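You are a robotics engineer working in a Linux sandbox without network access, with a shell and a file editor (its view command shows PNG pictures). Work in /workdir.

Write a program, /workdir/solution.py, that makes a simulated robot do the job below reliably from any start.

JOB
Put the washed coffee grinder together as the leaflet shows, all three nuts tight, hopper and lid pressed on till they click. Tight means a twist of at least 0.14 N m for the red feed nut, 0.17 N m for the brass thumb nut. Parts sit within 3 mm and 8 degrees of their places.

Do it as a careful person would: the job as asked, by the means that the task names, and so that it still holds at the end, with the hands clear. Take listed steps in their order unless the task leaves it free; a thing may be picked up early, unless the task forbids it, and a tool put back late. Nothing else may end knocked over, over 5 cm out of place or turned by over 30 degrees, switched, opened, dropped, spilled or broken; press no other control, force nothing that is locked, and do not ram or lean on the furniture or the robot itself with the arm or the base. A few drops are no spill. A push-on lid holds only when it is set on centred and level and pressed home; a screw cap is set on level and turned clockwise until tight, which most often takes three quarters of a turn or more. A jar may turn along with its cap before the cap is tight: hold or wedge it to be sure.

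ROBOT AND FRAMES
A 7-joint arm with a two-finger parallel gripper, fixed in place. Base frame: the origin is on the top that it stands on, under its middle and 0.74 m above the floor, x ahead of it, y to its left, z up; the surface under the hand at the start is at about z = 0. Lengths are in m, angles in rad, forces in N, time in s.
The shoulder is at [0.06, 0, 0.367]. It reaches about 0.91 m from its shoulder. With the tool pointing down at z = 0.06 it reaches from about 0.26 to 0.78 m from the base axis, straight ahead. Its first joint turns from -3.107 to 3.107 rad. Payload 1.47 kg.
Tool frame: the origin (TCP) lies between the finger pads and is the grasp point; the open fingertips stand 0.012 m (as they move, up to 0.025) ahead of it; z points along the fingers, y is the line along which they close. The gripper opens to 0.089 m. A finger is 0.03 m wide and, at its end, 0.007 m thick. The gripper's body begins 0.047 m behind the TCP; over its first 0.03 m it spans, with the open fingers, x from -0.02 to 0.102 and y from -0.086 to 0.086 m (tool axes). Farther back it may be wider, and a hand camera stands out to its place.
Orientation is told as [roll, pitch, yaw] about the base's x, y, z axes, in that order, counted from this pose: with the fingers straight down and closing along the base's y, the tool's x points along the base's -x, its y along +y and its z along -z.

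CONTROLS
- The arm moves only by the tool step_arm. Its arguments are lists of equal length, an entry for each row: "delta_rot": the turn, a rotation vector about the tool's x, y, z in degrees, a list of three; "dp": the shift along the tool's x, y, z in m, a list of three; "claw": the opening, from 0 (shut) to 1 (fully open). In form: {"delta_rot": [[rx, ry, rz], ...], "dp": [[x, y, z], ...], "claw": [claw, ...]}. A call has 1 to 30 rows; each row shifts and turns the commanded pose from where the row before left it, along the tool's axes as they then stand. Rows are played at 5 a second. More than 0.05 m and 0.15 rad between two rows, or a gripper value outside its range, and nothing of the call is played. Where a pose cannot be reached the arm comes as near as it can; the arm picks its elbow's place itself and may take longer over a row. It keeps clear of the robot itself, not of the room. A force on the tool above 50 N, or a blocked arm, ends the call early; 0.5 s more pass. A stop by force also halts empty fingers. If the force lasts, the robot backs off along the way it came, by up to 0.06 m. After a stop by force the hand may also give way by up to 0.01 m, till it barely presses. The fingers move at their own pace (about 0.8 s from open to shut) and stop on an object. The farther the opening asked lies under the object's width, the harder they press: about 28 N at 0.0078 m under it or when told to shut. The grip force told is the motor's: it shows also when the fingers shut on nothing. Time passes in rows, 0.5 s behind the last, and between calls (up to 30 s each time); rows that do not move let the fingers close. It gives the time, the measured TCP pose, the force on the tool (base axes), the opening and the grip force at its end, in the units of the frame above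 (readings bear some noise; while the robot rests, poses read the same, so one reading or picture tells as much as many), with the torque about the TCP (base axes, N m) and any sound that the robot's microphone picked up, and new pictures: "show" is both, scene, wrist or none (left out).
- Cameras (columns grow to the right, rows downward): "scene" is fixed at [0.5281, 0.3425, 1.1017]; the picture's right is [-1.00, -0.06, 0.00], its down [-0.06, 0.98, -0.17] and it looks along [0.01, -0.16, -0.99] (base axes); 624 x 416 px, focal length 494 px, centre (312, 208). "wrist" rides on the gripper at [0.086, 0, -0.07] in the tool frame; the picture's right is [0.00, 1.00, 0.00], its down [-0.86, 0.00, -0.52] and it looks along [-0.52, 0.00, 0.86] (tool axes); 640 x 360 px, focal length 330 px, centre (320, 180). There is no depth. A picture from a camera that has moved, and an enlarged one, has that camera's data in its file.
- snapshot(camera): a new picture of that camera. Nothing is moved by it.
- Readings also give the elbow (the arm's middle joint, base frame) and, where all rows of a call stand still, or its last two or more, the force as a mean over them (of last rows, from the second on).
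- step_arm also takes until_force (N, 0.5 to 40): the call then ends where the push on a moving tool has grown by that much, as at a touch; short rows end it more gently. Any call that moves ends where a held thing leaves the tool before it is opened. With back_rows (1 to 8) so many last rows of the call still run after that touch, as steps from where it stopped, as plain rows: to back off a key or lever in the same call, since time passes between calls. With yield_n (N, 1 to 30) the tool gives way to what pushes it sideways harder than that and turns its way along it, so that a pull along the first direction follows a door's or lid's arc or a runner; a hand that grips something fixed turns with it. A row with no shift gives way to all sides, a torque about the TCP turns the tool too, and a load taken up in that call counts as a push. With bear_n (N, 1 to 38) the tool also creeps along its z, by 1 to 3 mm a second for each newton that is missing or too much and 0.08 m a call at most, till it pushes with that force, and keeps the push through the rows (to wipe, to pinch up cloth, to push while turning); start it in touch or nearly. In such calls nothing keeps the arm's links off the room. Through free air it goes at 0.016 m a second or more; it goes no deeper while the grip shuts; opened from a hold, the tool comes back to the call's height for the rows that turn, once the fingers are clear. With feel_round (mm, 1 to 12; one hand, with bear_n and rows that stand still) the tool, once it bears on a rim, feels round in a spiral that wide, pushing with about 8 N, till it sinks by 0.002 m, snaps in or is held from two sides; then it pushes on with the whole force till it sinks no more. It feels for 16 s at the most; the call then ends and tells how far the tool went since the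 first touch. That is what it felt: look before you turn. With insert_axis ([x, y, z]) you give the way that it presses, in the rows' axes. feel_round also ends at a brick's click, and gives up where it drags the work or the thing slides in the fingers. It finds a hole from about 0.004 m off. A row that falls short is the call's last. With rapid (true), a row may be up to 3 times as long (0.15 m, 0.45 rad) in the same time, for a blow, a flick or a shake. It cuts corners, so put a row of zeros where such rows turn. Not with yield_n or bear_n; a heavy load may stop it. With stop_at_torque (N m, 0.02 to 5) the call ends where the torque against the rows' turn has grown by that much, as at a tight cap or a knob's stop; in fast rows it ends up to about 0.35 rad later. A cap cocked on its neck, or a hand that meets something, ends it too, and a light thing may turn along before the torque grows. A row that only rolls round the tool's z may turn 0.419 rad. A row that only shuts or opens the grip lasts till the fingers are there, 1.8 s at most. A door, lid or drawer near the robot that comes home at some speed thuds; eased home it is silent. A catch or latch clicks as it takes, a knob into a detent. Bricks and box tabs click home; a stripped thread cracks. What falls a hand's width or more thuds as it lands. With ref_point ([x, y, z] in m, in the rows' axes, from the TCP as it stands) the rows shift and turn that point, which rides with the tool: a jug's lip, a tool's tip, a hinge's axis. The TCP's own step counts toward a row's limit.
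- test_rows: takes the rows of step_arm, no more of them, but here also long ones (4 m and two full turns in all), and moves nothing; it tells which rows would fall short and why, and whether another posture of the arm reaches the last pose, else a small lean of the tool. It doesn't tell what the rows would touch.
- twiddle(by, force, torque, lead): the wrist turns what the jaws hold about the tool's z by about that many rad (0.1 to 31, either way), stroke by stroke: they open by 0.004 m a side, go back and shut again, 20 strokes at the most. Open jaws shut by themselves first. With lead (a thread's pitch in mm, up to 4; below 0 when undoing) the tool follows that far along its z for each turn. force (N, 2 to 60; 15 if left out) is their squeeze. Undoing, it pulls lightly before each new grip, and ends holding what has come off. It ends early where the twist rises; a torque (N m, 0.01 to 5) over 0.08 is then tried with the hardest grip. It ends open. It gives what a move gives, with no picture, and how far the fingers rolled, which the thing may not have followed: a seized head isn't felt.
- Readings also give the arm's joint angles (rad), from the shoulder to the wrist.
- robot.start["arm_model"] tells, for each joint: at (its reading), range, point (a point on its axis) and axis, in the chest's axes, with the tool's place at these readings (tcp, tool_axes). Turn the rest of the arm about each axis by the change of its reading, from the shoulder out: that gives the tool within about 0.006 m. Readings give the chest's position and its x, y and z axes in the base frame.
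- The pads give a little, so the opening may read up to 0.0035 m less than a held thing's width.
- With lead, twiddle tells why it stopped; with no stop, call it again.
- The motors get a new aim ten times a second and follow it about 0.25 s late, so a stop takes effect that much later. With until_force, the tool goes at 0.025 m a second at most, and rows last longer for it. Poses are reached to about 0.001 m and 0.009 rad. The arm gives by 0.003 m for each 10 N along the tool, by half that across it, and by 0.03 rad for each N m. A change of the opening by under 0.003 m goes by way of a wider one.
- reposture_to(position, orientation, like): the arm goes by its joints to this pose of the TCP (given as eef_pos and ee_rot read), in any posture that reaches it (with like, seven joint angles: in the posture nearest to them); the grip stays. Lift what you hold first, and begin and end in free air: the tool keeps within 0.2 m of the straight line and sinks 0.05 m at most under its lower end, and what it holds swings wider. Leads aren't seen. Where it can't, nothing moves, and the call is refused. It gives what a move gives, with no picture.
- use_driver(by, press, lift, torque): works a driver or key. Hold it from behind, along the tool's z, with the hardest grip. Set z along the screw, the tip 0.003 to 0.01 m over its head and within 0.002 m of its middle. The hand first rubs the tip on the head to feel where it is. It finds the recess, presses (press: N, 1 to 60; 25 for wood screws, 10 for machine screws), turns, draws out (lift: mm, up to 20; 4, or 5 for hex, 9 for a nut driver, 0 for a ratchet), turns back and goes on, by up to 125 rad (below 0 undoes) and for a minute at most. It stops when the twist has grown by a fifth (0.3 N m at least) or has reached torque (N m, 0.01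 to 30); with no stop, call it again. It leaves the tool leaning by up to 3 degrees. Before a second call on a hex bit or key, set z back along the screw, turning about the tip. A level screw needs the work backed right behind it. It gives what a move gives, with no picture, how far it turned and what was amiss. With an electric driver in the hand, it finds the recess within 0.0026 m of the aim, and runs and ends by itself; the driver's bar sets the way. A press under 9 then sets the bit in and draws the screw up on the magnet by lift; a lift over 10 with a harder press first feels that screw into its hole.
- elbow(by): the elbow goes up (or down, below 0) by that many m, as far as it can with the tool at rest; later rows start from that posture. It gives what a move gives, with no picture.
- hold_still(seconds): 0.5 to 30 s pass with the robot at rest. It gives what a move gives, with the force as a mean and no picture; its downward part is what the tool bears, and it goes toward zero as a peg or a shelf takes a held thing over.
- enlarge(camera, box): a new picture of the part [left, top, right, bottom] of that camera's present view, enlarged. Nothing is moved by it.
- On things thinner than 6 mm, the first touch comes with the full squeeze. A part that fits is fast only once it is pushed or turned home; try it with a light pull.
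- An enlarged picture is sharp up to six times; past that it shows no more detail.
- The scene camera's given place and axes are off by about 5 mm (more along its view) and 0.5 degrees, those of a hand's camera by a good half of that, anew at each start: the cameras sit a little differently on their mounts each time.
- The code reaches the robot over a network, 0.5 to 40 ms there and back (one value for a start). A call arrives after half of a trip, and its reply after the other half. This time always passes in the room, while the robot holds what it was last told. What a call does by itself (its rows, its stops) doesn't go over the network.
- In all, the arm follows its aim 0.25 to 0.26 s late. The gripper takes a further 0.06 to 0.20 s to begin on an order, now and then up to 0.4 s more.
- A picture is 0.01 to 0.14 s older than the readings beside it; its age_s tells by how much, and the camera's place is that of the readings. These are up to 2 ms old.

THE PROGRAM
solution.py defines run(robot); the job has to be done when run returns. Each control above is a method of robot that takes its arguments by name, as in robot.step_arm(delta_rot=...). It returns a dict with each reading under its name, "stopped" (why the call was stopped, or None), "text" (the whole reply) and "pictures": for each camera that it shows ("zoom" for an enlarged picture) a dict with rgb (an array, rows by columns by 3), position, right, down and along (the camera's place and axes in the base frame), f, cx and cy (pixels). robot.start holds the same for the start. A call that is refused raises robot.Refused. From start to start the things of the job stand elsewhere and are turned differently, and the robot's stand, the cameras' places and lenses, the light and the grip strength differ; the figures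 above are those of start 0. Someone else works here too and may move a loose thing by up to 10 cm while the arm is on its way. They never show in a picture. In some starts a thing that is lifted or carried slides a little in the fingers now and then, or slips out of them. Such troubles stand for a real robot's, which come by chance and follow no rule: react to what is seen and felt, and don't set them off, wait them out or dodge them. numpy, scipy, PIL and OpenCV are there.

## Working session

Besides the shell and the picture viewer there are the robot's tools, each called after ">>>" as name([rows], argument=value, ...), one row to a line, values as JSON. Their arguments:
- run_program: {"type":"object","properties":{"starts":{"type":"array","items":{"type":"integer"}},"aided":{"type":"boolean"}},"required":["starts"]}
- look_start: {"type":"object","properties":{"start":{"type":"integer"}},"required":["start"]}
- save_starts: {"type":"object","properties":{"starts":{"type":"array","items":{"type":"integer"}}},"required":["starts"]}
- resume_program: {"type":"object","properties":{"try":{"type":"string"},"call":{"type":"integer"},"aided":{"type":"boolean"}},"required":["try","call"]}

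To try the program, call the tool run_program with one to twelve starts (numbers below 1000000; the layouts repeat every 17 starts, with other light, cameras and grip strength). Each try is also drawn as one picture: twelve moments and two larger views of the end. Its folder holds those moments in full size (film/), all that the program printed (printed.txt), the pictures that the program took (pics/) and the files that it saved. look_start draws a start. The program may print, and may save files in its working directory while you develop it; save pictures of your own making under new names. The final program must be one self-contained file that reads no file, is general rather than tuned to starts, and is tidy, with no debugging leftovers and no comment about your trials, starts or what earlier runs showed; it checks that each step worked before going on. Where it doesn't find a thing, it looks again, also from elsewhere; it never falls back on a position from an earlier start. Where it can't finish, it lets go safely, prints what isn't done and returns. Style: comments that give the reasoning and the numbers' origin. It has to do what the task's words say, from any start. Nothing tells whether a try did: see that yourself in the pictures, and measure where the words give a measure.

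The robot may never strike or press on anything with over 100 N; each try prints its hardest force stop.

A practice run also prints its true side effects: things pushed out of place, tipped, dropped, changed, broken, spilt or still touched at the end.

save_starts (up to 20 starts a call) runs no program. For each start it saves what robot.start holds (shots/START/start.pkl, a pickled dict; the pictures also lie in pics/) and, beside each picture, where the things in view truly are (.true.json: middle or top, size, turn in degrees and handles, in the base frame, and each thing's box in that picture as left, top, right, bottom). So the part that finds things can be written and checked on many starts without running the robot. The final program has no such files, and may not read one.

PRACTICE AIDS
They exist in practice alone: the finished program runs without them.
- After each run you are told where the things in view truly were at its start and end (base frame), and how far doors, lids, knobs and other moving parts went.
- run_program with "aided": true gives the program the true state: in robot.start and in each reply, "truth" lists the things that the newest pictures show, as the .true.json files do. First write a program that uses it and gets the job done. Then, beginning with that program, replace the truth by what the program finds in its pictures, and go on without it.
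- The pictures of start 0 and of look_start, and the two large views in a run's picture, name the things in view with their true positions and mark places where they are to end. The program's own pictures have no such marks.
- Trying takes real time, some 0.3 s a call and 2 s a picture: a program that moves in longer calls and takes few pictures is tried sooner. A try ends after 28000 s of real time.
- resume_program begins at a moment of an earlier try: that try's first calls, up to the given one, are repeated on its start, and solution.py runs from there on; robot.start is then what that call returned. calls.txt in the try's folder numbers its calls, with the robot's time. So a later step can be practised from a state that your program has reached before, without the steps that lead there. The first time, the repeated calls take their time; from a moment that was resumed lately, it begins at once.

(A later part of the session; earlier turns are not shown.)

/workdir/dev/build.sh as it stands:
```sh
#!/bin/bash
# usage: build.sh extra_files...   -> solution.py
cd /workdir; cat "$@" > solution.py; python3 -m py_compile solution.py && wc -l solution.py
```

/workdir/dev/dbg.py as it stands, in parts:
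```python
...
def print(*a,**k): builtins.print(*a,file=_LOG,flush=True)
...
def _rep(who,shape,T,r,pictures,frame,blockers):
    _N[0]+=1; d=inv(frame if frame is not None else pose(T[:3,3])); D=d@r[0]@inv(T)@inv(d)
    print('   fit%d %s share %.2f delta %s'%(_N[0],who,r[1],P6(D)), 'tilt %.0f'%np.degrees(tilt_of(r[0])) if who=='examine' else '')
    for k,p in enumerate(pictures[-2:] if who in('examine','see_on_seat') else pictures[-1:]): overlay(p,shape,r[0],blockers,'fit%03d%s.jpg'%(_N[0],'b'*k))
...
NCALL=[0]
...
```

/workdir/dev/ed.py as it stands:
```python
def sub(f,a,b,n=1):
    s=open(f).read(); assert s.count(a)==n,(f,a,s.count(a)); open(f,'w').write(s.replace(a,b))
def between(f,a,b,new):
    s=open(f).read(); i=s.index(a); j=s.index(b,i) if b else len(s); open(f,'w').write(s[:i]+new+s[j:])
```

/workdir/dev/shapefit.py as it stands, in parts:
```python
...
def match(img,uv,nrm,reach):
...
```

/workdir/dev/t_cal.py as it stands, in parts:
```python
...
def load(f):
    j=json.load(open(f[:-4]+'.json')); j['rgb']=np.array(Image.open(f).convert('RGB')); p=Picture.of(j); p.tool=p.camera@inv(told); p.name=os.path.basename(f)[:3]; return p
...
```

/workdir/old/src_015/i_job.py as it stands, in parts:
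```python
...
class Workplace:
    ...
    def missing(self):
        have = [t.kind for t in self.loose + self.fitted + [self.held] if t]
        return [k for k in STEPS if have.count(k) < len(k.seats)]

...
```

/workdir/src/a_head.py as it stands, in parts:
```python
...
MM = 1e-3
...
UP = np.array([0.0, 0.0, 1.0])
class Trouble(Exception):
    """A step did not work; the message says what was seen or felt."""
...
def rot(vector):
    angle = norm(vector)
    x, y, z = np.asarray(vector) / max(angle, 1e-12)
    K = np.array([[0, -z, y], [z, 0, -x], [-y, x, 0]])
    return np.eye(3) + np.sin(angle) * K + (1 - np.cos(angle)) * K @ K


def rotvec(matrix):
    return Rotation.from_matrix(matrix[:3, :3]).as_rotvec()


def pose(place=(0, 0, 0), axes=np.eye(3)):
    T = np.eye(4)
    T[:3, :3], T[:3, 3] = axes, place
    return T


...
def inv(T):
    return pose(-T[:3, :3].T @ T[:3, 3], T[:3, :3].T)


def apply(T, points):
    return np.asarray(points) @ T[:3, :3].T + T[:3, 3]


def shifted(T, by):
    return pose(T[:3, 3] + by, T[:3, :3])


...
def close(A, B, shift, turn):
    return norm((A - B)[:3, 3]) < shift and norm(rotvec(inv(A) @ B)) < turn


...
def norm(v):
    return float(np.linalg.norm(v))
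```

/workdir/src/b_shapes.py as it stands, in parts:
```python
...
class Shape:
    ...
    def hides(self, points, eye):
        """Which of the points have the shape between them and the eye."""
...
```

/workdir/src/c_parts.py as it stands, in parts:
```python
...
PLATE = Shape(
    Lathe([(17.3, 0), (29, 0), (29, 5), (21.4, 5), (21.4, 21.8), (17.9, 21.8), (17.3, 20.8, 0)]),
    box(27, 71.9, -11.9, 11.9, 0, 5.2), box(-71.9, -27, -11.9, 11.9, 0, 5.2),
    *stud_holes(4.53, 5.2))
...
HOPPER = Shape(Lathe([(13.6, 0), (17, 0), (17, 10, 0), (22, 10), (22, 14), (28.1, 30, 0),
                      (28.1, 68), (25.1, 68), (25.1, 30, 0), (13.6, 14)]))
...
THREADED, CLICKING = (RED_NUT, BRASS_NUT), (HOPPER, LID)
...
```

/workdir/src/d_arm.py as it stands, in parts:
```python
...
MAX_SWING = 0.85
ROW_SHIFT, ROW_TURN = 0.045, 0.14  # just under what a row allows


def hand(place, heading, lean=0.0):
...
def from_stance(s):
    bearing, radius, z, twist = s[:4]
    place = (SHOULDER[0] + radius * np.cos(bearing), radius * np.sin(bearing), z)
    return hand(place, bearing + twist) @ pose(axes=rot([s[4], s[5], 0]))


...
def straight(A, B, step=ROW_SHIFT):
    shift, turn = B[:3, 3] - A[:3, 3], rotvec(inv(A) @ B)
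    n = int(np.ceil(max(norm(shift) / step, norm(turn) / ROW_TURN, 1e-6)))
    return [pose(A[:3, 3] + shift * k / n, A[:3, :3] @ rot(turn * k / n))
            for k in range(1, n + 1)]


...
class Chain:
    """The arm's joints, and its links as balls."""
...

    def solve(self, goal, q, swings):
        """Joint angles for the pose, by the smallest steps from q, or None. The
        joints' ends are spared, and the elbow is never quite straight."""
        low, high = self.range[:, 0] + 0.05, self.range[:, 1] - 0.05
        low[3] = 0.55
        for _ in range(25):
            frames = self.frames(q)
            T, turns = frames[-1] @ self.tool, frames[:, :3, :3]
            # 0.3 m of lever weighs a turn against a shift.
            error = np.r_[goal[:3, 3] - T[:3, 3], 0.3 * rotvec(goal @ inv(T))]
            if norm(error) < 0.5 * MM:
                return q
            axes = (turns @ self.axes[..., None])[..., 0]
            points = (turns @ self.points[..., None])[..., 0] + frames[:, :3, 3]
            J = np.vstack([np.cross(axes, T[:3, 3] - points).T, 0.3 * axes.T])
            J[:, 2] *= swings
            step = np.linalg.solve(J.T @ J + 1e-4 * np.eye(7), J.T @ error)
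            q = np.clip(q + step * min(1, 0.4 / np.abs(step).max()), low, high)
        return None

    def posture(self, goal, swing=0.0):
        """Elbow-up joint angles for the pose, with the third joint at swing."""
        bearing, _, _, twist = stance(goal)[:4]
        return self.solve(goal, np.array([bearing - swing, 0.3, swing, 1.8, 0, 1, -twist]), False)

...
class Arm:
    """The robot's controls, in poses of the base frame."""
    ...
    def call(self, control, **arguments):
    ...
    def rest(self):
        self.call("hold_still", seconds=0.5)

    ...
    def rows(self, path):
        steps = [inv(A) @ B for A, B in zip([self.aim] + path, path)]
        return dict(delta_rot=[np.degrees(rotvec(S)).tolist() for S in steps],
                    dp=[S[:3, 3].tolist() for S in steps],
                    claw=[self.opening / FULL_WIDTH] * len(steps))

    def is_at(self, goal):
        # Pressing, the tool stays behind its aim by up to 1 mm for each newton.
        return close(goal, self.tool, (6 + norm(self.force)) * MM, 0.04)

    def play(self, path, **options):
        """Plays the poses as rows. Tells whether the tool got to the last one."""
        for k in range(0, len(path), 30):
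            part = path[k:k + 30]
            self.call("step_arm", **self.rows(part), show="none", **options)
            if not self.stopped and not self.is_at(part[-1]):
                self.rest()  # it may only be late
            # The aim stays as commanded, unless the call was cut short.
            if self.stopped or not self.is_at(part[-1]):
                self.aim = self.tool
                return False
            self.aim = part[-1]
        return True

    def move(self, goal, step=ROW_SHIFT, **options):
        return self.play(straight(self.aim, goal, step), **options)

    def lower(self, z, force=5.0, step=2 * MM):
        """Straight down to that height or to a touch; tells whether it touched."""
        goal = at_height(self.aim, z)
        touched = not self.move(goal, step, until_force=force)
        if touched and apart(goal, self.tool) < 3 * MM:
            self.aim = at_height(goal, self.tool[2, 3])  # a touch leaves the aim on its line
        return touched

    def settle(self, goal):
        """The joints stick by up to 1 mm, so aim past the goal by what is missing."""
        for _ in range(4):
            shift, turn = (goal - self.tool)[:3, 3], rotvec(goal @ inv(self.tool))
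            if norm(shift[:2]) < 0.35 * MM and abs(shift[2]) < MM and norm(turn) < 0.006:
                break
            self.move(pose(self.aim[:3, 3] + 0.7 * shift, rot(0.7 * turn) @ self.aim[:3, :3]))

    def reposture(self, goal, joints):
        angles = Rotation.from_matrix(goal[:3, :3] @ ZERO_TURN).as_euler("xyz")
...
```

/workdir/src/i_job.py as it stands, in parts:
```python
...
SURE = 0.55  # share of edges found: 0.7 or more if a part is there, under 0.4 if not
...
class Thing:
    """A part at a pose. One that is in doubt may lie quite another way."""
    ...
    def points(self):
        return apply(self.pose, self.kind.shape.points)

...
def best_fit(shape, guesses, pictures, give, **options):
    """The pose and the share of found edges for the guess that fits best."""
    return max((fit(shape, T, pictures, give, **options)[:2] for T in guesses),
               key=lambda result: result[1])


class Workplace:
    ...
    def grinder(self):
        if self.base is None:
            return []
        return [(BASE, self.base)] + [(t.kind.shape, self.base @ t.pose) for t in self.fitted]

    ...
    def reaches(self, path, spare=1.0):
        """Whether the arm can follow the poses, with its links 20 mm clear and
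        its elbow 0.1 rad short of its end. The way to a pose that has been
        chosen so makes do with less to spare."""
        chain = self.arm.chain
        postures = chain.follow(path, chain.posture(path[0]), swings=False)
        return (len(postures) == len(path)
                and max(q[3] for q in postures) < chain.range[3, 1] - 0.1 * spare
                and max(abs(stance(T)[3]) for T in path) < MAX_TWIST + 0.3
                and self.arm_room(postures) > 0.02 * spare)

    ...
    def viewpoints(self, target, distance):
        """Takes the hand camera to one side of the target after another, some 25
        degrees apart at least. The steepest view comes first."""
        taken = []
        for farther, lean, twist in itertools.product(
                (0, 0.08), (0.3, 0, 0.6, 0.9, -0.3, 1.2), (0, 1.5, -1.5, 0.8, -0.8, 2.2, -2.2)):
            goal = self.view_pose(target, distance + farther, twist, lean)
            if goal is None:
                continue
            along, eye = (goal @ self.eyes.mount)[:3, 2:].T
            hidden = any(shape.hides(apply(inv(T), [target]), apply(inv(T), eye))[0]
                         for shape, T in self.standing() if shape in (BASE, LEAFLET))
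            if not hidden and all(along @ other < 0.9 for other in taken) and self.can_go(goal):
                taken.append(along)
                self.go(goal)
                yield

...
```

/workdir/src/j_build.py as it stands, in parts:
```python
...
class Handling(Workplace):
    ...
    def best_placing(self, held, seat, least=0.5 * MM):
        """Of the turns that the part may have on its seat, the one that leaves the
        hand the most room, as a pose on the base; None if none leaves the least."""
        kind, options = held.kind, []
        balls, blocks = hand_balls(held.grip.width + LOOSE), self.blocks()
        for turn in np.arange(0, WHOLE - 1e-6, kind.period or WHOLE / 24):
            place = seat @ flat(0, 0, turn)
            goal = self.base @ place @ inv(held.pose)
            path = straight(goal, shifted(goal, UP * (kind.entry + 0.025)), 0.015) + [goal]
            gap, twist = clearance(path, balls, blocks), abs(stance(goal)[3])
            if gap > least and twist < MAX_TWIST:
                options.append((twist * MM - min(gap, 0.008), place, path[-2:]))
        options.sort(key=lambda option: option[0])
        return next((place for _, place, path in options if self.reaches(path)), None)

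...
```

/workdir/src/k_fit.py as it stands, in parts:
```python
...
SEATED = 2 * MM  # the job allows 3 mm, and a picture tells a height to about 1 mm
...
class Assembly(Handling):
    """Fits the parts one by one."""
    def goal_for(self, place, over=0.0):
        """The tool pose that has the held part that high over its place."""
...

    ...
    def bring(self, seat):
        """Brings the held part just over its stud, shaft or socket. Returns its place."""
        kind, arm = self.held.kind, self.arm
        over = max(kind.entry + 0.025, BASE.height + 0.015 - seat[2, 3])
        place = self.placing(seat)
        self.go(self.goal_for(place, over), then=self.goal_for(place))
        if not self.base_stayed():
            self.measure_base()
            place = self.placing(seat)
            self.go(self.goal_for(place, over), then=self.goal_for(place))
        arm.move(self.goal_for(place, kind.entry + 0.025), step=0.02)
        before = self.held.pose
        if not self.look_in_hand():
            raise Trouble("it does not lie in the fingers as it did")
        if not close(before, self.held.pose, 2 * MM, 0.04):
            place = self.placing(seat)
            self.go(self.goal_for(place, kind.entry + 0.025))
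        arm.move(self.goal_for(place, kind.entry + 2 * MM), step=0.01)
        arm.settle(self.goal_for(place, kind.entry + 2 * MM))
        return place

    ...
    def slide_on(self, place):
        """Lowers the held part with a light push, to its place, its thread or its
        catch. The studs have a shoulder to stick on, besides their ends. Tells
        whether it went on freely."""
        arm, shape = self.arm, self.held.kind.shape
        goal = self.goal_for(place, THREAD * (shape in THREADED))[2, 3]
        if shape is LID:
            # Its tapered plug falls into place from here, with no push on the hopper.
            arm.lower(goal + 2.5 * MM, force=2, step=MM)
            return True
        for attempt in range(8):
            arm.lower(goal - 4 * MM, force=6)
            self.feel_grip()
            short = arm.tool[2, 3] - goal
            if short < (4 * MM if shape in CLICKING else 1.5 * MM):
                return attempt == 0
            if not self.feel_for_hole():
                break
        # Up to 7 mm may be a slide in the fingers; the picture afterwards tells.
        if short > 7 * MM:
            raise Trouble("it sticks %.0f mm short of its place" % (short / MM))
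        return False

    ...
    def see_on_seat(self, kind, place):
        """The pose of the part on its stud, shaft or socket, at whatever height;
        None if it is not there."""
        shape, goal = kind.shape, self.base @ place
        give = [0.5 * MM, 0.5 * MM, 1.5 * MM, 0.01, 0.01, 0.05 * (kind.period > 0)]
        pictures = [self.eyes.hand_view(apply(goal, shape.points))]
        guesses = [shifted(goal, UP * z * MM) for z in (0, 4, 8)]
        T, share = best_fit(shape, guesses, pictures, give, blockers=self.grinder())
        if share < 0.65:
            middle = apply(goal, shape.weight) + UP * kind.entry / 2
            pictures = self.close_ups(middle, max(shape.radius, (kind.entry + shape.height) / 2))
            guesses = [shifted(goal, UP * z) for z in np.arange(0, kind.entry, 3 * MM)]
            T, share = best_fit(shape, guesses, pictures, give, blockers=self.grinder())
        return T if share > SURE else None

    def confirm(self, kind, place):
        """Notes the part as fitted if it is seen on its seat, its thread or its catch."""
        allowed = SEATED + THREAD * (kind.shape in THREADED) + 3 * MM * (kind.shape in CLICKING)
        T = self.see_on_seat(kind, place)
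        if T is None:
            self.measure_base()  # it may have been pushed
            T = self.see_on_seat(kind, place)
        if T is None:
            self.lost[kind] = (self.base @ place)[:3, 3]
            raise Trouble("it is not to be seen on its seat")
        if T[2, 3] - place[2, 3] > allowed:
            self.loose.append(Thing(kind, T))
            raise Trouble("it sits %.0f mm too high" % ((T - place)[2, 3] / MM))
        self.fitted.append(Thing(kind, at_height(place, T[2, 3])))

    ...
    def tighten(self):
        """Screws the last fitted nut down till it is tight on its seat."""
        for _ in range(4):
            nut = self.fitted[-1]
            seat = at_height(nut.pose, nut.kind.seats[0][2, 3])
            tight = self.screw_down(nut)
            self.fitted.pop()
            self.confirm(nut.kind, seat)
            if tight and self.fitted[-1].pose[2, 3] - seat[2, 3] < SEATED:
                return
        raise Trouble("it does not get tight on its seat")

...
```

```bash
cd /workdir; cat dev/t_kin.py; cat dev/common.py | head -30; cat > /tmp/sv.py <<'EOF'
import pickle,glob,numpy as np
src=''.join(open(f).read() for f in sorted(glob.glob('/workdir/src/*.py'))); exec(src)
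np.set_printoptions(precision=3,suppress=True,linewidth=200)
s=pickle.load(open(sorted(glob.glob('/workdir/shots/*/start.pkl'))[0],'rb'))
c=Chain(s)
def sv(q):
    frames=c.frames(np.array(q)); T,turns=frames[-1]@c.tool,frames[:,:3,:3]
    axes=(turns@c.axes[...,None])[...,0]; points=(turns@c.points[...,None])[...,0]+frames[:,:3,3]
    J=np.vstack([np.cross(axes,T[:3,3]-points).T,0.3*axes.T]); return np.linalg.svd(J)[1]
print(sv([-1.271,-0.033,-0.077,2.815,0.134,-0.042,-0.117])); print(sv([-0.745,-0.572,-0.311,2.519,-0.237,0.885,0.195]))
for z in (0.03,0.10,0.17,0.24):
  for lean in (0,0.2,0.4,0.6):
    row=[]
    for r in np.arange(0.2,0.75,0.04):
        q=c.posture(from_stance([0,r,z,0,0,lean])); row.append(np.nan if q is None else sv(q)[-1])
    print(z,lean,np.array(row))
print(np.arange(0.2,0.75,0.04))
EOF
python3 /tmp/sv.py
```

```text
"""kinematic dry run: t_kin.py seed starts..."""
import sys; _argv=sys.argv[1:]; __name__='lib'
exec(open('/workdir/dev/t_plan.py').read()); exec(open('/workdir/src/k_fit.py').read())
VERB=os.environ.get('V')
def swivel(chain,q):
    F=chain.frames(q); el=apply(F[2],chain.points[3]); wr=apply(F[4],chain.points[5])
    w=wr-SHOULDER; w/=norm(w); u=el-SHOULDER; u-=w*(u@w); up=UP-w*w[2]
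    return np.arctan2(np.cross(up,u)@w,up@u)
class Fake:
    class Refused(Exception): pass
    def __init__(s,start):
        s.start=start; s.chain=Chain(start); s.q=np.array(start['joint angles']); s.w=.089; s.trace=[]; s.n=0; s.rep=0
        s.T=pose(start['eef_pos'],Rotation.from_euler('xyz',start['ee_rot']).as_matrix()@ZERO_TURN)
    def reply(s,**k):
        return dict(eef_pos=s.T[:3,3],ee_rot=Rotation.from_matrix(s.T[:3,:3]@ZERO_TURN).as_euler('xyz'),width=s.w,force=[0,0,0],wrist_torque=[0,0,0],**{'joint angles':s.q},**k)
    def hold_still(s,seconds): return s.reply()
    def test_rows(s,**k): return {}
    def step_arm(s,delta_rot,dp,claw,**k):
        s.n+=1
        for r,d,c in zip(delta_rot,dp,claw):
            T=s.T@pose(d,rot(np.radians(r))); q=s.chain.solve(T,s.q,True); s.w=c*.089
            if q is None: print('   SHORT',s.q[:4]) if s.q[3]>.6 else 0; return s.reply(stopped='short')
            if abs(q[2])>1 and s.rep: print("   BIG",s.q,q,stance(T),[f.function for f in __import__("inspect").stack()[2:7]])
            s.T,s.q=T,q; s.trace.append(q)
        return s.reply()
    def reposture_to(s,position,orientation,like):
        s.rep+=1; q=np.array(like)
        if s.rep>1 and abs(q[2]-s.q[2])*abs(np.sin(q[1]))<.012: q=s.q
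        pass; s.trace+=list(np.linspace(s.q,q,5)[1:]) if s.rep>1 else []; s.q=q
        s.T=pose(position,Rotation.from_euler('xyz',orientation).as_matrix()@ZERO_TURN); return s.reply()
class Dry(Assembly):
    def take_in(s,*a,**k): pass
    def measure(s,t): return True
    def holds(s,h): return True
    def see_in_hand(s): pass
    def fit_in_hand(s,*a): return s.held.pose,1
    def base_stayed(s): return True
    def see_on_seat(s,kind,place):
        if RNG.random()<.15: s.close_ups(apply(s.base@place,kind.shape.weight),.04)
        return s.base@place
    def guess_mount(s,p): pass
    def fit_mount(s,p,r): return 1
    def find_base(s):
        for _ in itertools.islice(s.viewpoints(s.base[:3,3]+.15*UP,.3),1): pass
    def fit_base(s,p,g,reach=0): return g,1
    def slide_on(s,place): s.arm.move(s.goal_for(place),step=.01); return RNG.random()>.25
    def tighten(s): s.go(hand(apply(s.base@s.fitted[-1].pose,(0,0,.06)),stance(s.base)[0]))
    def latch(s,shape): s.go(hand(apply(s.base,(0,0,.262)),stance(s.base)[0]))
    def examine(s,kind,T):
        s.close_ups(apply(T,kind.shape.weight),.06); t=Thing(kind,flat(*T[:2,3],yaw_of(T))); s.loose.append(t); return t
    def put_down(s,z,steady): s.arm.lower=lambda z_,**k:s.arm.move(at_height(s.arm.aim,z)); super().put_down(z,steady); del s.arm.lower
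    def go(s,goal,**k):
        q0=s.arm.joints; r0=s.arm.robot.rep; super().go(goal,**k)
        if VERB: print('    go',stance(goal),q0[:4],'->',s.arm.joints[:4],'psi %.2f'%swivel(s.arm.chain,s.arm.joints),'rep',s.arm.robot.rep-r0)
def dry(sn,seed):
    global RNG; RNG=np.random.default_rng(seed*100+sn)
    w=world(sn); r=Fake(w.arm.robot.start); j=Dry(r); j.eyes.hand_view=lambda *a:None; j.look_for=lambda k:1/0
    for k in ('loose','base','leaflet','table','lengthwise'): setattr(j,k,getattr(w,k))
    if seed:
        for t in j.loose: t.pose=t.pose@flat(*RNG.normal(0,.004,2),RNG.uniform(-3,3)*(t.kind.shape not in(CARRIER,PLATE)))
    t0=time.time(); j.unfold(); r.trace=[]; j.measure_mount(); out=[]; worst=(1,'')
    for kind in STEPS:
        for seat in kind.seats:
            if not any(t.kind is kind for t in j.loose): j.fitted.append(Thing(kind,seat)); out.append('missing '+kind.name); continue
            if VERB: print('  ',kind.name)
            k=len(r.trace)
            try: j.fit_part(kind,seat)
            except Trouble as t: out.append('FAIL %s'%t); j.held=None; j.fitted.append(Thing(kind,seat))
            last=j.fitted.pop()
            if r.trace[k:]: worst=min(worst,(j.arm_room(r.trace[k::2]) if kind.shape not in() else 1,kind.name))
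            j.fitted.append(last)
    j.leave(); Q=np.array(r.trace); psi=np.array([swivel(r.chain,q) for q in Q[::2]])
    print(sn,seed,'q3max %.2f psimax %.2f q2min %.2f room %.0f(%s) rep %d calls %d %.0fs'%(abs(Q[:,2]).max(),abs(psi).max(),Q[:,1].min(),worst[0]*1e3,worst[1],r.rep,r.n,time.time()-t0),'; '.join(out),flush=True)
for sn in map(int,_argv[1:]): dry(sn,int(_argv[0]))
import sys,pickle,json,glob,time,os
for f in ('a_head','b_shapes','c_parts','d_arm','e_sight','g_scan'): exec(open(f'/workdir/src/{f}.py').read())
from PIL import Image
np.set_printoptions(precision=3,suppress=True,linewidth=200,legacy="1.25")
def mosaic(s):
    L=pickle.load(open(f'/workdir/runs/008_start{s}/log.pkl','rb'))
    whole=pickle.load(open(f'/workdir/shots/{s}/start.pkl','rb'))['pictures']['scene']
    m=[p['rgb'].astype('f4') for p in L['mosaic']]
    for k in range(9):
        j,i=divmod(k,3); ref=cv2.resize(whole['rgb'],(1872,1248))[416*j:416*j+416,624*i:624*i+624]
        m[k]=m[k]*np.median((ref+1.)/(m[k]+1))
    rgb=np.clip(np.vstack([np.hstack(m[i:i+3]) for i in (0,3,6)]),0,255).astype('u1')
    P=Picture.of(whole); return Picture(rgb,P.camera,P.f*3,(P.centre+.5)*3-.5),[Picture.of(w[2]) for w in L['wrist']]
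def truth(s):
    T=json.load(open(f'/workdir/shots/{s}/pics/000_scene.true.json'))['things']
    ex={1:[('grounds chute',.209,.013,16),('brass thumb nut',.3,.02,147),('leaflet',.392,-.691,134)],7:[('spacer sleeve',.235,.06,4)],10:[('leaflet',.352,-.614,138)],11:[('leaflet',.455,-.656,136)],13:[('leaflet',.469,-.637,141)]}
    return [(t['name'],t['centre'][0],t['centre'][1],t['yaw']) for t in T]+ex.get(s,[])
def tile(ims,cols,out='/tmp/a.png',size=None):
    H=max(i.shape[0] for i in ims);W=max(i.shape[1] for i in ims)
    ims=[np.pad(i,((0,H-i.shape[0]),(0,W-i.shape[1]),(0,0))) for i in ims]
    while len(ims)%cols: ims.append(ims[0]*0)
    im=np.vstack([np.hstack(ims[i:i+cols]) for i in range(0,len(ims),cols)])
    if size: k=size/im.shape[1]; im=cv2.resize(im,None,fx=k,fy=k,interpolation=cv2.INTER_AREA)
    Image.fromarray(im).save(out)
def draw(pic,things,scale=1,gamma=0.75):
    im=cv2.resize(pic.rgb,None,fx=scale,fy=scale,interpolation=cv2.INTER_CUBIC); im=(255*(im/255.)**gamma).astype('u1')
    for shape,T,*bl in things:
        _,uv,_=pic.trace(T,unblocked_edges(shape,T,pic.eye,bl[0] if bl else []))
        for u in (uv+.5)*scale-.5: cv2.circle(im,(int(u[0]*16),int(u[1]*16)),12,(0,255,0),-1,cv2.LINE_AA,4)
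    return im
[0.924 0.774 0.297 0.184 0.123 0.01 ]
[0.842 0.681 0.391 0.211 0.167 0.136]
0.03 0 [0.069 0.061 0.06  0.065 0.075 0.087 0.1   0.113 0.124 0.116 0.105 0.089 0.066   nan]
0.03 0.2 [  nan 0.078 0.079 0.074 0.071 0.071 0.076 0.083 0.093 0.104 0.116 0.111 0.096 0.072]
0.03 0.4 [  nan 0.07  0.081 0.092 0.091 0.088 0.084 0.083 0.083 0.086 0.092 0.099 0.109 0.101]
0.03 0.6 [  nan   nan 0.084 0.092 0.101 0.104 0.103 0.1   0.096 0.093 0.091 0.09  0.091 0.095]
0.1 0 [  nan 0.054 0.052 0.06  0.072 0.086 0.099 0.114 0.124 0.116 0.105 0.091 0.069 0.024]
0.1 0.2 [  nan   nan 0.01  0.012 0.026 0.041 0.056 0.07  0.085 0.099 0.115 0.111 0.097 0.076]
0.1 0.4 [  nan   nan   nan 0.056 0.052 0.049 0.05  0.054 0.061 0.07  0.081 0.093 0.107 0.103]
0.1 0.6 [  nan   nan   nan 0.071 0.083 0.082 0.08  0.077 0.075 0.074 0.075 0.079 0.084 0.091]
0.17 0 [  nan 0.112 0.122 0.111 0.107 0.109 0.116 0.126 0.123 0.115 0.104 0.089 0.067 0.02 ]
0.17 0.2 [  nan   nan 0.097 0.076 0.063 0.061 0.066 0.077 0.09  0.104 0.119 0.109 0.095 0.075]
0.17 0.4 [  nan   nan   nan 0.045 0.024 0.01  0.017 0.031 0.046 0.061 0.076 0.092 0.108 0.102]
0.17 0.6 [  nan   nan   nan   nan 0.044 0.042 0.04  0.04  0.043 0.048 0.056 0.065 0.076 0.088]
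0.24 0 [0.102 0.126 0.145 0.149 0.145 0.14  0.135 0.128 0.121 0.111 0.099 0.084 0.06    nan]
0.24 0.2 [  nan 0.094 0.121 0.131 0.116 0.105 0.1   0.101 0.107 0.117 0.115 0.104 0.09  0.069]
0.24 0.4 [  nan   nan   nan 0.109 0.088 0.069 0.058 0.054 0.059 0.069 0.083 0.098 0.11  0.097]
0.24 0.6 [  nan   nan   nan   nan 0.061 0.04  0.021 0.007 0.014 0.029 0.043 0.058 0.074 0.089]
[0.2  0.24 0.28 0.32 0.36 0.4  0.44 0.48 0.52 0.56 0.6  0.64 0.68 0.72]
```

```bash
cd /workdir; python3 - <<'EOF'
import glob,re,numpy as np
E=[]
for f in sorted(glob.glob('runs/03[01]_*/log.txt')):
    for l in open(f):
        m=re.match(r'\s+over t\d+ \[([^\]]*)\]',l)
        if m:
            x,y,z=map(float,m.group(1).split())
            x-=60*round(x/60); y-=-66*(y<-30); E.append((np.hypot(x,y),f,l.strip()))
E.sort(reverse=True); print(len(E)); print(np.percentile([e[0] for e in E],[50,75,90,95,99]))
for e in E[:10]: print(e)
EOF
```

```text
271
[0.41773197 0.6942622  0.88566359 1.08627998 1.32450622]
(np.float64(7.095590179822958), 'runs/031_start108/log.txt', 'over t292 [  1.43   6.95 122.44] r[ -0.11  -0.51 -90.65] F [ 0.4 -0.2 -0.8]')
(np.float64(1.4579437574886076), 'runs/031_start109/log.txt', 'over t524 [  1.3   -0.66 130.77] r[ 0.41  0.13 -0.19] F [ 0.  -0.9 -1. ]')
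(np.float64(1.3473306943731365), 'runs/031_start108/log.txt', 'over t110 [ -1.32 -66.27  57.38] r[ 0.19  0.04 -0.38] F [0.5 0.1 0. ]')
(np.float64(1.3147243057006286), 'runs/031_start108/log.txt', 'over t1376 [ -1.27   0.34 141.05] r[-0.27 -0.22 29.84] F [-0.4  0.4  0.8]')
(np.float64(1.26372465355393), 'runs/031_start108/log.txt', 'over t541 [  0.81  -0.97 124.16] r[  0.22   0.02 -75.03] F [-0.7  0.2 -0.4]')
(np.float64(1.258729518204765), 'runs/031_start200/log.txt', 'over t579 [  0.88   0.9  130.52] r[ -0.69  -0.27 179.97] F [0.2 0.3 0.2]')
(np.float64(1.2560254774486066), 'runs/031_start103/log.txt', 'over t166 [  0.2   -1.24 125.17] r[ -0.2    0.15 -90.06] F [0.3 0.4 0. ]')
(np.float64(1.2034118164618466), 'runs/030_start107/log.txt', 'over t147 [ -0.81 -65.11  57.91] r[ 0.31  0.23 -0.17] F [ 0.5 -0.5  0.6]')
(np.float64(1.1634861408714725), 'runs/031_start109/log.txt', 'over t664 [-61.16   0.09 138.87] r[  -0.17    0.02 -165.2 ] F [ 0.2  0.  -0.4]')
(np.float64(1.135297317886377), 'runs/031_start117/log.txt', 'over t833 [ 60.35   1.08 138.09] r[ -0.16   0.   -14.64] F [-0.1  0.6 -0.1]')
```

```bash
cd /workdir; python3 - <<'EOF'
exec(open('/workdir/dev/ed.py').read())
# F: a correcting row
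sub('src/d_arm.py','''            if not self.stopped and not self.is_at(part[-1]):
                self.rest()  # it may only be late
''','''            if (not self.stopped and not self.is_at(part[-1]) and norm(self.force) < 5
                    and close(part[-1], self.tool, 0.025, 0.1)):
                # Rows are steps, so errors add up on a long way: one more makes them good.
                self.aim = self.tool
                self.call("step_arm", **self.rows(part[-1:] * 2), show="none", **options)
''')
# E: settle tells, singular postures
sub('src/d_arm.py','''        """The joints stick by up to 1 mm, so aim past the goal by what is missing."""
''','''        """The joints stick by up to 1 mm, so aim past the goal by what is missing.
        Tells whether the tool ends near it."""
''')
sub('src/d_arm.py','''            self.move(pose(self.aim[:3, 3] + 0.7 * shift, rot(0.7 * turn) @ self.aim[:3, :3]))
''','''            self.move(pose(self.aim[:3, 3] + 0.7 * shift, rot(0.7 * turn) @ self.aim[:3, :3]))
        return close(goal, self.tool, 3 * MM, 0.03)
''')
between('src/d_arm.py','    def solve(self, goal, q, swings):','    def posture(self','''    def motion(self, q):
        """The tool's pose, and its Jacobian with the turns weighed by LEVER."""
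        frames = self.frames(q)
        T, turns = frames[-1] @ self.tool, frames[:, :3, :3]
        axes = (turns @ self.axes[..., None])[..., 0]
        points = (turns @ self.points[..., None])[..., 0] + frames[:, :3, 3]
        return T, np.vstack([np.cross(axes, T[:3, 3] - points).T, LEVER * axes.T])

    def is_nimble(self, q):
        """With the hand in line with the forearm, the tool hardly follows sideways.
        Elsewhere a radian of the joints moves it by 50 mm or more, whichever way."""
        return np.linalg.svd(self.motion(q)[1], compute_uv=False)[-1] > 0.028

    def solve(self, goal, q, swings):
        """Joint angles for the pose, by the smallest steps from q, or None. The
        joints' ends are spared, and the elbow is never quite straight."""
        low, high = self.range[:, 0] + 0.05, self.range[:, 1] - 0.05
        low[3] = 0.55
        for _ in range(25):
            T, J = self.motion(q)
            error = np.r_[goal[:3, 3] - T[:3, 3], LEVER * rotvec(goal @ inv(T))]
            if norm(error) < 0.5 * MM:
                return q
            J[:, 2] *= swings
            step = np.linalg.solve(J.T @ J + 1e-4 * np.eye(7), J.T @ error)
            q = np.clip(q + step * min(1, 0.4 / np.abs(step).max()), low, high)
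        return None

''')
sub('src/d_arm.py','''ROW_SHIFT, ROW_TURN = 0.045, 0.14  # just under what a row allows
''','''ROW_SHIFT, ROW_TURN = 0.045, 0.14  # just under what a row allows
LEVER = 0.3  # about a link's length: it weighs a turn against a shift
''')
sub('src/i_job.py','''        """Whether the arm can follow the poses, with its links 20 mm clear and
        its elbow 0.1 rad short of its end. The way to a pose that has been
        chosen so makes do with less to spare."""
''','''        """Whether the arm can follow the poses nimbly, with its links 20 mm clear
        and its elbow 0.1 rad short of its end. The way to a pose that has been
        chosen so makes do with less to spare."""
''')
sub('src/i_job.py','''        return (len(postures) == len(path)
''','''        return (len(postures) == len(path) and (spare < 1 or all(map(chain.is_nimble, postures)))
''')
sub('src/j_build.py','''            path = straight(goal, shifted(goal, UP * (kind.entry + 0.025)), 0.015) + [goal]
''','''            path = [goal] + straight(goal, shifted(goal, UP * (kind.entry + 0.025)), 0.015)
''')
sub('src/j_build.py','place, path[-2:]))','place, path))')
# A
sub('src/i_job.py','''            hidden = any(shape.hides(apply(inv(T), [target]), apply(inv(T), eye))[0]
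''','''            before = target - 0.02 * along  # the target itself may lie within a stud
            hidden = any(shape.hides(apply(inv(T), [before]), apply(inv(T), eye))[0]
''')
# B
sub('src/k_fit.py','''            T, share = best_fit(shape, guesses, pictures, give, blockers=self.grinder())
        return T if share > SURE else None
''','''            other, more = best_fit(shape, guesses, pictures, give, blockers=self.grinder())
            if more > SURE:
                return other
        return T if share > SURE else None
''')
# E in bring
sub('src/k_fit.py','''        arm.settle(self.goal_for(place, kind.entry + 2 * MM))
''','''        if not arm.settle(self.goal_for(place, kind.entry + 2 * MM)):
            raise Trouble("the hand does not come to rest over its place")
''')
# C
sub('src/k_fit.py','''        for attempt in range(8):
            arm.lower(goal - 4 * MM, force=6)
''','''        # The plate is only 1.2 mm high in the middle while one end rests on a shoulder.
        enough = {PLATE: 0.6 * MM, HOPPER: 4 * MM}.get(shape, 1.5 * MM)
        for attempt in range(8):
            arm.lower(goal - 4 * MM, force=6)
''')
sub('src/k_fit.py','if short < (4 * MM if shape in CLICKING else 1.5 * MM):','if short < enough:')
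sub('src/k_fit.py','''        if T[2, 3] - place[2, 3] > allowed:
            self.loose.append(Thing(kind, T))
            raise Trouble("it sits %.0f mm too high" % ((T - place)[2, 3] / MM))
''','''        high = apply(T - place, kind.shape.points)[:, 2].max()
        if high > allowed:
            self.loose.append(Thing(kind, T))
            raise Trouble("it sits %.0f mm too high" % (high / MM))
''')
# D
sub('src/k_fit.py','''        """Screws the last fitted nut down till it is tight on its seat."""
        for _ in range(4):
''','''        """Screws the last fitted nut down till it is tight on its seat. One that
        stays tight a little higher is taken, up to what the job allows."""
        for allowed in np.linspace(SEATED, 2.9 * MM, 4):
''')
sub('src/k_fit.py','- seat[2, 3] < SEATED:','- seat[2, 3] < allowed:')
EOF
export OMP_NUM_THREADS=1; (python3 dev/t_kin.py 0 0 1 2 3 4 5 6 7 8 > /tmp/k0.txt 2>&1 &  python3 dev/t_kin.py 0 9 10 11 12 13 14 15 16 > /tmp/k1.txt 2>&1; wait); cat /tmp/k0.txt /tmp/k1.txt
```

```text
0 0 q3max 0.73 psimax 0.31 q2min -0.77 room 61(grounds chute) rep 13 calls 209 21s 
1 0 q3max 0.57 psimax 0.18 q2min -0.58 room 62(spacer sleeve) rep 9 calls 206 20s 
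2 0 q3max 0.84 psimax 0.41 q2min -0.72 room 49(grounds chute) rep 26 calls 191 19s 
3 0 q3max 0.62 psimax 0.46 q2min -0.58 room 93(grounds chute) rep 17 calls 195 21s 
4 0 q3max 0.83 psimax 0.64 q2min -0.91 room 31(grounds sweeper) rep 22 calls 203 18s 
5 0 q3max 0.75 psimax 0.32 q2min -0.58 room 77(spacer sleeve) rep 22 calls 209 23s 
6 0 q3max 0.75 psimax 0.27 q2min -0.59 room 79(orange scale ring) rep 22 calls 188 24s missing spacer sleeve
7 0 q3max 0.69 psimax 0.26 q2min -0.65 room 68(ring burr) rep 19 calls 196 23s 
8 0 q3max 0.77 psimax 0.44 q2min -0.60 room 90(cone burr) rep 19 calls 206 24s 
9 0 q3max 0.75 psimax 0.28 q2min -0.74 room 58(burr carrier) rep 21 calls 192 18s 
10 0 q3max 0.75 psimax 0.50 q2min -0.73 room 81(ring burr) rep 26 calls 217 30s 
11 0 q3max 0.83 psimax 0.68 q2min -0.58 room 57(grounds sweeper) rep 11 calls 213 28s 
12 0 q3max 0.57 psimax 0.31 q2min -0.70 room 53(orange scale ring) rep 13 calls 208 29s 
13 0 q3max 0.76 psimax 0.50 q2min -0.58 room 38(red feed nut) rep 23 calls 220 36s 
14 0 q3max 0.62 psimax 0.45 q2min -0.68 room 111(spacer sleeve) rep 14 calls 194 21s 
15 0 q3max 0.52 psimax 0.32 q2min -0.67 room 67(red feed nut) rep 10 calls 201 22s 
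16 0 q3max 0.80 psimax 0.26 q2min -0.64 room 61(ring burr) rep 18 calls 203 22s 
```

```bash
cd /workdir; cat > dev/x_high.py <<'EOF'

_sos=Assembly.see_on_seat; _DONE=set(); _bf2=best_fit; _FORCE=[0]
def best_fit(shape,guesses,pictures,give,**o):
    r=_best(shape,guesses,pictures,give,**o); who=sys._getframe(1).f_code.co_name
    if pictures and who!='fit_in_hand': _rep(who,shape,guesses[0],r,pictures,o.get('frame'),o.get('blockers',()))
    if who=='see_on_seat' and not pictures: print('   NO CLOSE-UPS')
    if _FORCE[0] and who=='see_on_seat': _FORCE[0]=0; return r[0],0.3
    return r
def _s2(self,kind,place):
    first=kind not in _DONE and kind.shape not in CLICKING
    _FORCE[0]=first
    T=_sos(self,kind,place)
    if first and T is not None:
        _DONE.add(kind); self.loose.append(Thing(kind,T)); raise Trouble('PRETEND too high')
    return T
Assembly.see_on_seat=_s2
EOF
cat >> dev/dbg.py <<'EOF'
_call=Arm.call
def _c(self,control,**k):
    if control=='step_arm' and len(k['dp'])==2 and sys._getframe(1).f_code.co_name=='play' and self.aim is self.tool and k['dp'][1]==[0,0,0]: pass
    return _call(self,control,**k)
_isat=Arm.is_at
def _ia(self,goal):
    r=_isat(self,goal)
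    if not r: print('   OFF #%d'%NCALL[0],(self.tool-goal)[:3,3]*1e3,'%.3f'%norm(rotvec(inv(goal)@self.tool)),'F',self.force,self.joints)
    return r
Arm.is_at=_ia
EOF
python3 - <<'EOF'
exec(open('/workdir/dev/ed.py').read())
between('/workdir/dev/dbg.py','_call=Arm.call','_isat=','')
EOF
dev/build.sh src/*.py dev/dbg.py dev/x_high.py
```

```text
2395 solution.py
```

>>> run_program(starts=[103,108,115])

```text
start 103: the program ran to its end; ended at 229 s after 163 calls; force stops 0; side effects: none; picture: runs/034_start103/film.png
truly, at the start (base frame, m): grinder base middle [0.408, -0.287, 0.068], turned -140.0 degrees; grounds sweeper middle [0.275, -0.402, 0.01], turned 87.0 degrees; cone burr middle [0.542, -0.234, 0.009], turned -140.0 degrees; spacer sleeve middle [0.498, -0.2, 0.01], turned -111.0 degrees; spacer sleeve middle [0.198, -0.226, 0.01], turned -80.0 degrees; burr carrier middle [0.568, -0.367, 0.017], turned -105.0 degrees; ring burr middle [0.683, -0.473, 0.011], turned 11.0 degrees; throat plate middle [0.524, -0.51, 0.011], turned 136.0 degrees; orange scale ring middle [0.271, -0.252, 0.007], turned 174.0 degrees; grounds chute middle [0.209, 0.013, 0.016], turned 16.0 degrees; red feed nut middle [0.613, -0.264, 0.01], turned -42.0 degrees; brass thumb nut middle [0.479, -0.084, 0.008], turned 79.0 degrees; brass thumb nut middle [0.3, 0.02, 0.008], turned 147.0 degrees; bean hopper middle [0.353, -0.182, 0.034], turned 48.0 degrees; grinder lid middle [0.394, -0.053, 0.013], turned -2.0 degrees; leaflet middle [0.392, -0.691, 0.133], turned 134.0 degrees
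truly, at the end (base frame, m): grinder base middle [0.408, -0.287, 0.068], turned -140.0 degrees; grounds sweeper middle [0.275, -0.402, 0.01], turned 87.0 degrees; cone burr middle [0.542, -0.234, 0.009], turned -140.0 degrees; spacer sleeve middle [0.498, -0.2, 0.01], turned -111.0 degrees; spacer sleeve middle [0.198, -0.226, 0.01], turned -80.0 degrees; burr carrier middle [0.568, -0.367, 0.017], turned -105.0 degrees; ring burr middle [0.683, -0.473, 0.011], turned 11.0 degrees; throat plate middle [0.524, -0.51, 0.011], turned 136.0 degrees; orange scale ring middle [0.271, -0.252, 0.007], turned 174.0 degrees; grounds chute middle [0.365, -0.237, 0.054], turned -140.0 degrees; red feed nut middle [0.613, -0.264, 0.01], turned -42.0 degrees; brass thumb nut middle [0.479, -0.084, 0.008], turned 79.0 degrees; brass thumb nut middle [0.3, 0.02, 0.008], turned 147.0 degrees; bean hopper middle [0.353, -0.182, 0.034], turned 48.0 degrees; grinder lid middle [0.394, -0.053, 0.013], turned -2.0 degrees

start 108: the program ran to its end; ended at 241 s after 171 calls; force stops 0; side effects: none; picture: runs/034_start108/film.png
truly, at the start (base frame, m): grinder base middle [0.147, -0.396, 0.068], turned 88.0 degrees; grounds sweeper middle [0.343, -0.48, 0.01], turned 78.0 degrees; cone burr middle [0.067, -0.519, 0.009], turned 143.0 degrees; spacer sleeve middle [0.107, -0.222, 0.01], turned 171.0 degrees; spacer sleeve middle [0.242, -0.487, 0.01], turned 36.0 degrees; burr carrier middle [0.243, -0.743, 0.017], turned 99.0 degrees; ring burr middle [0.284, -0.603, 0.011], turned 66.0 degrees; throat plate middle [0.142, -0.76, 0.011], turned -105.0 degrees; orange scale ring middle [0.025, -0.367, 0.007], turned -158.0 degrees; grounds chute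 middle [0.35, -0.357, 0.016], turned -107.0 degrees; red feed nut middle [0.343, -0.746, 0.01], turned 14.0 degrees; brass thumb nut middle [0.373, -0.248, 0.008], turned -124.0 degrees; brass thumb nut middle [0.258, 0.052, 0.008], turned 159.0 degrees; bean hopper middle [0.33, -0.031, 0.034], turned 42.0 degrees; grinder lid middle [0.18, -0.228, 0.013], turned -51.0 degrees
truly, at the end (base frame, m): grinder base middle [0.147, -0.396, 0.068], turned 88.0 degrees; grounds sweeper middle [0.146, -0.396, 0.08], turned 88.0 degrees; cone burr middle [0.067, -0.519, 0.009], turned 143.0 degrees; spacer sleeve middle [0.107, -0.222, 0.01], turned 171.0 degrees; spacer sleeve middle [0.242, -0.487, 0.01], turned 36.0 degrees; burr carrier middle [0.243, -0.743, 0.017], turned 99.0 degrees; ring burr middle [0.284, -0.603, 0.011], turned 66.0 degrees; throat plate middle [0.142, -0.76, 0.011], turned -105.0 degrees; orange scale ring middle [0.025, -0.367, 0.007], turned -158.0 degrees; grounds chute middle [0.212, -0.398, 0.054], turned 88.0 degrees; red feed nut middle [0.343, -0.746, 0.01], turned 14.0 degrees; brass thumb nut middle [0.373, -0.248, 0.008], turned -124.0 degrees; brass thumb nut middle [0.258, 0.052, 0.008], turned 159.0 degrees; bean hopper middle [0.33, -0.031, 0.034], turned 42.0 degrees; grinder lid middle [0.18, -0.228, 0.013], turned -51.0 degrees

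start 115: the program ran to its end; ended at 254 s after 176 calls; force stops 0; side effects: none; picture: runs/034_start115/film.png
truly, at the start (base frame, m): grinder base middle [0.45, -0.169, 0.068], turned -28.0 degrees; grounds sweeper middle [0.443, -0.34, 0.01], turned 26.0 degrees; cone burr middle [0.592, -0.102, 0.009], turned 132.0 degrees; spacer sleeve middle [0.338, -0.081, 0.01], turned 13.0 degrees; spacer sleeve middle [0.317, 0.126, 0.01], turned -177.0 degrees; burr carrier middle [0.682, -0.325, 0.017], turned -18.0 degrees; ring burr middle [0.734, -0.482, 0.011], turned 140.0 degrees; throat plate middle [0.568, -0.452, 0.011], turned -23.0 degrees; orange scale ring middle [0.328, 0.02, 0.007], turned 144.0 degrees; grounds chute middle [0.328, -0.343, 0.016], turned -163.0 degrees; red feed nut middle [0.834, -0.297, 0.01], turned -96.0 degrees; brass thumb nut middle [0.209, -0.271, 0.008], turned -69.0 degrees; brass thumb nut middle [0.546, -0.078, 0.008], turned -177.0 degrees; bean hopper middle [0.208, 0.123, 0.034], turned -148.0 degrees; grinder lid middle [0.45, 0.028, 0.013], turned -40.0 degrees
truly, at the end (base frame, m): grinder base middle [0.45, -0.169, 0.068], turned -28.0 degrees; grounds sweeper middle [0.451, -0.167, 0.08], turned 62.0 degrees; cone burr middle [0.592, -0.102, 0.009], turned 132.0 degrees; spacer sleeve middle [0.338, -0.081, 0.01], turned 13.0 degrees; spacer sleeve middle [0.317, 0.126, 0.01], turned -177.0 degrees; burr carrier middle [0.682, -0.325, 0.017], turned -18.0 degrees; ring burr middle [0.734, -0.482, 0.011], turned 140.0 degrees; throat plate middle [0.568, -0.452, 0.011], turned -23.0 degrees; orange scale ring middle [0.328, 0.02, 0.007], turned 144.0 degrees; grounds chute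 middle [0.419, -0.227, 0.054], turned -28.0 degrees; red feed nut middle [0.834, -0.297, 0.01], turned -96.0 degrees; brass thumb nut middle [0.209, -0.271, 0.008], turned -69.0 degrees; brass thumb nut middle [0.546, -0.078, 0.008], turned -177.0 degrees; bean hopper middle [0.208, 0.123, 0.034], turned -148.0 degrees; grinder lid middle [0.45, 0.028, 0.013], turned -40.0 degrees
```

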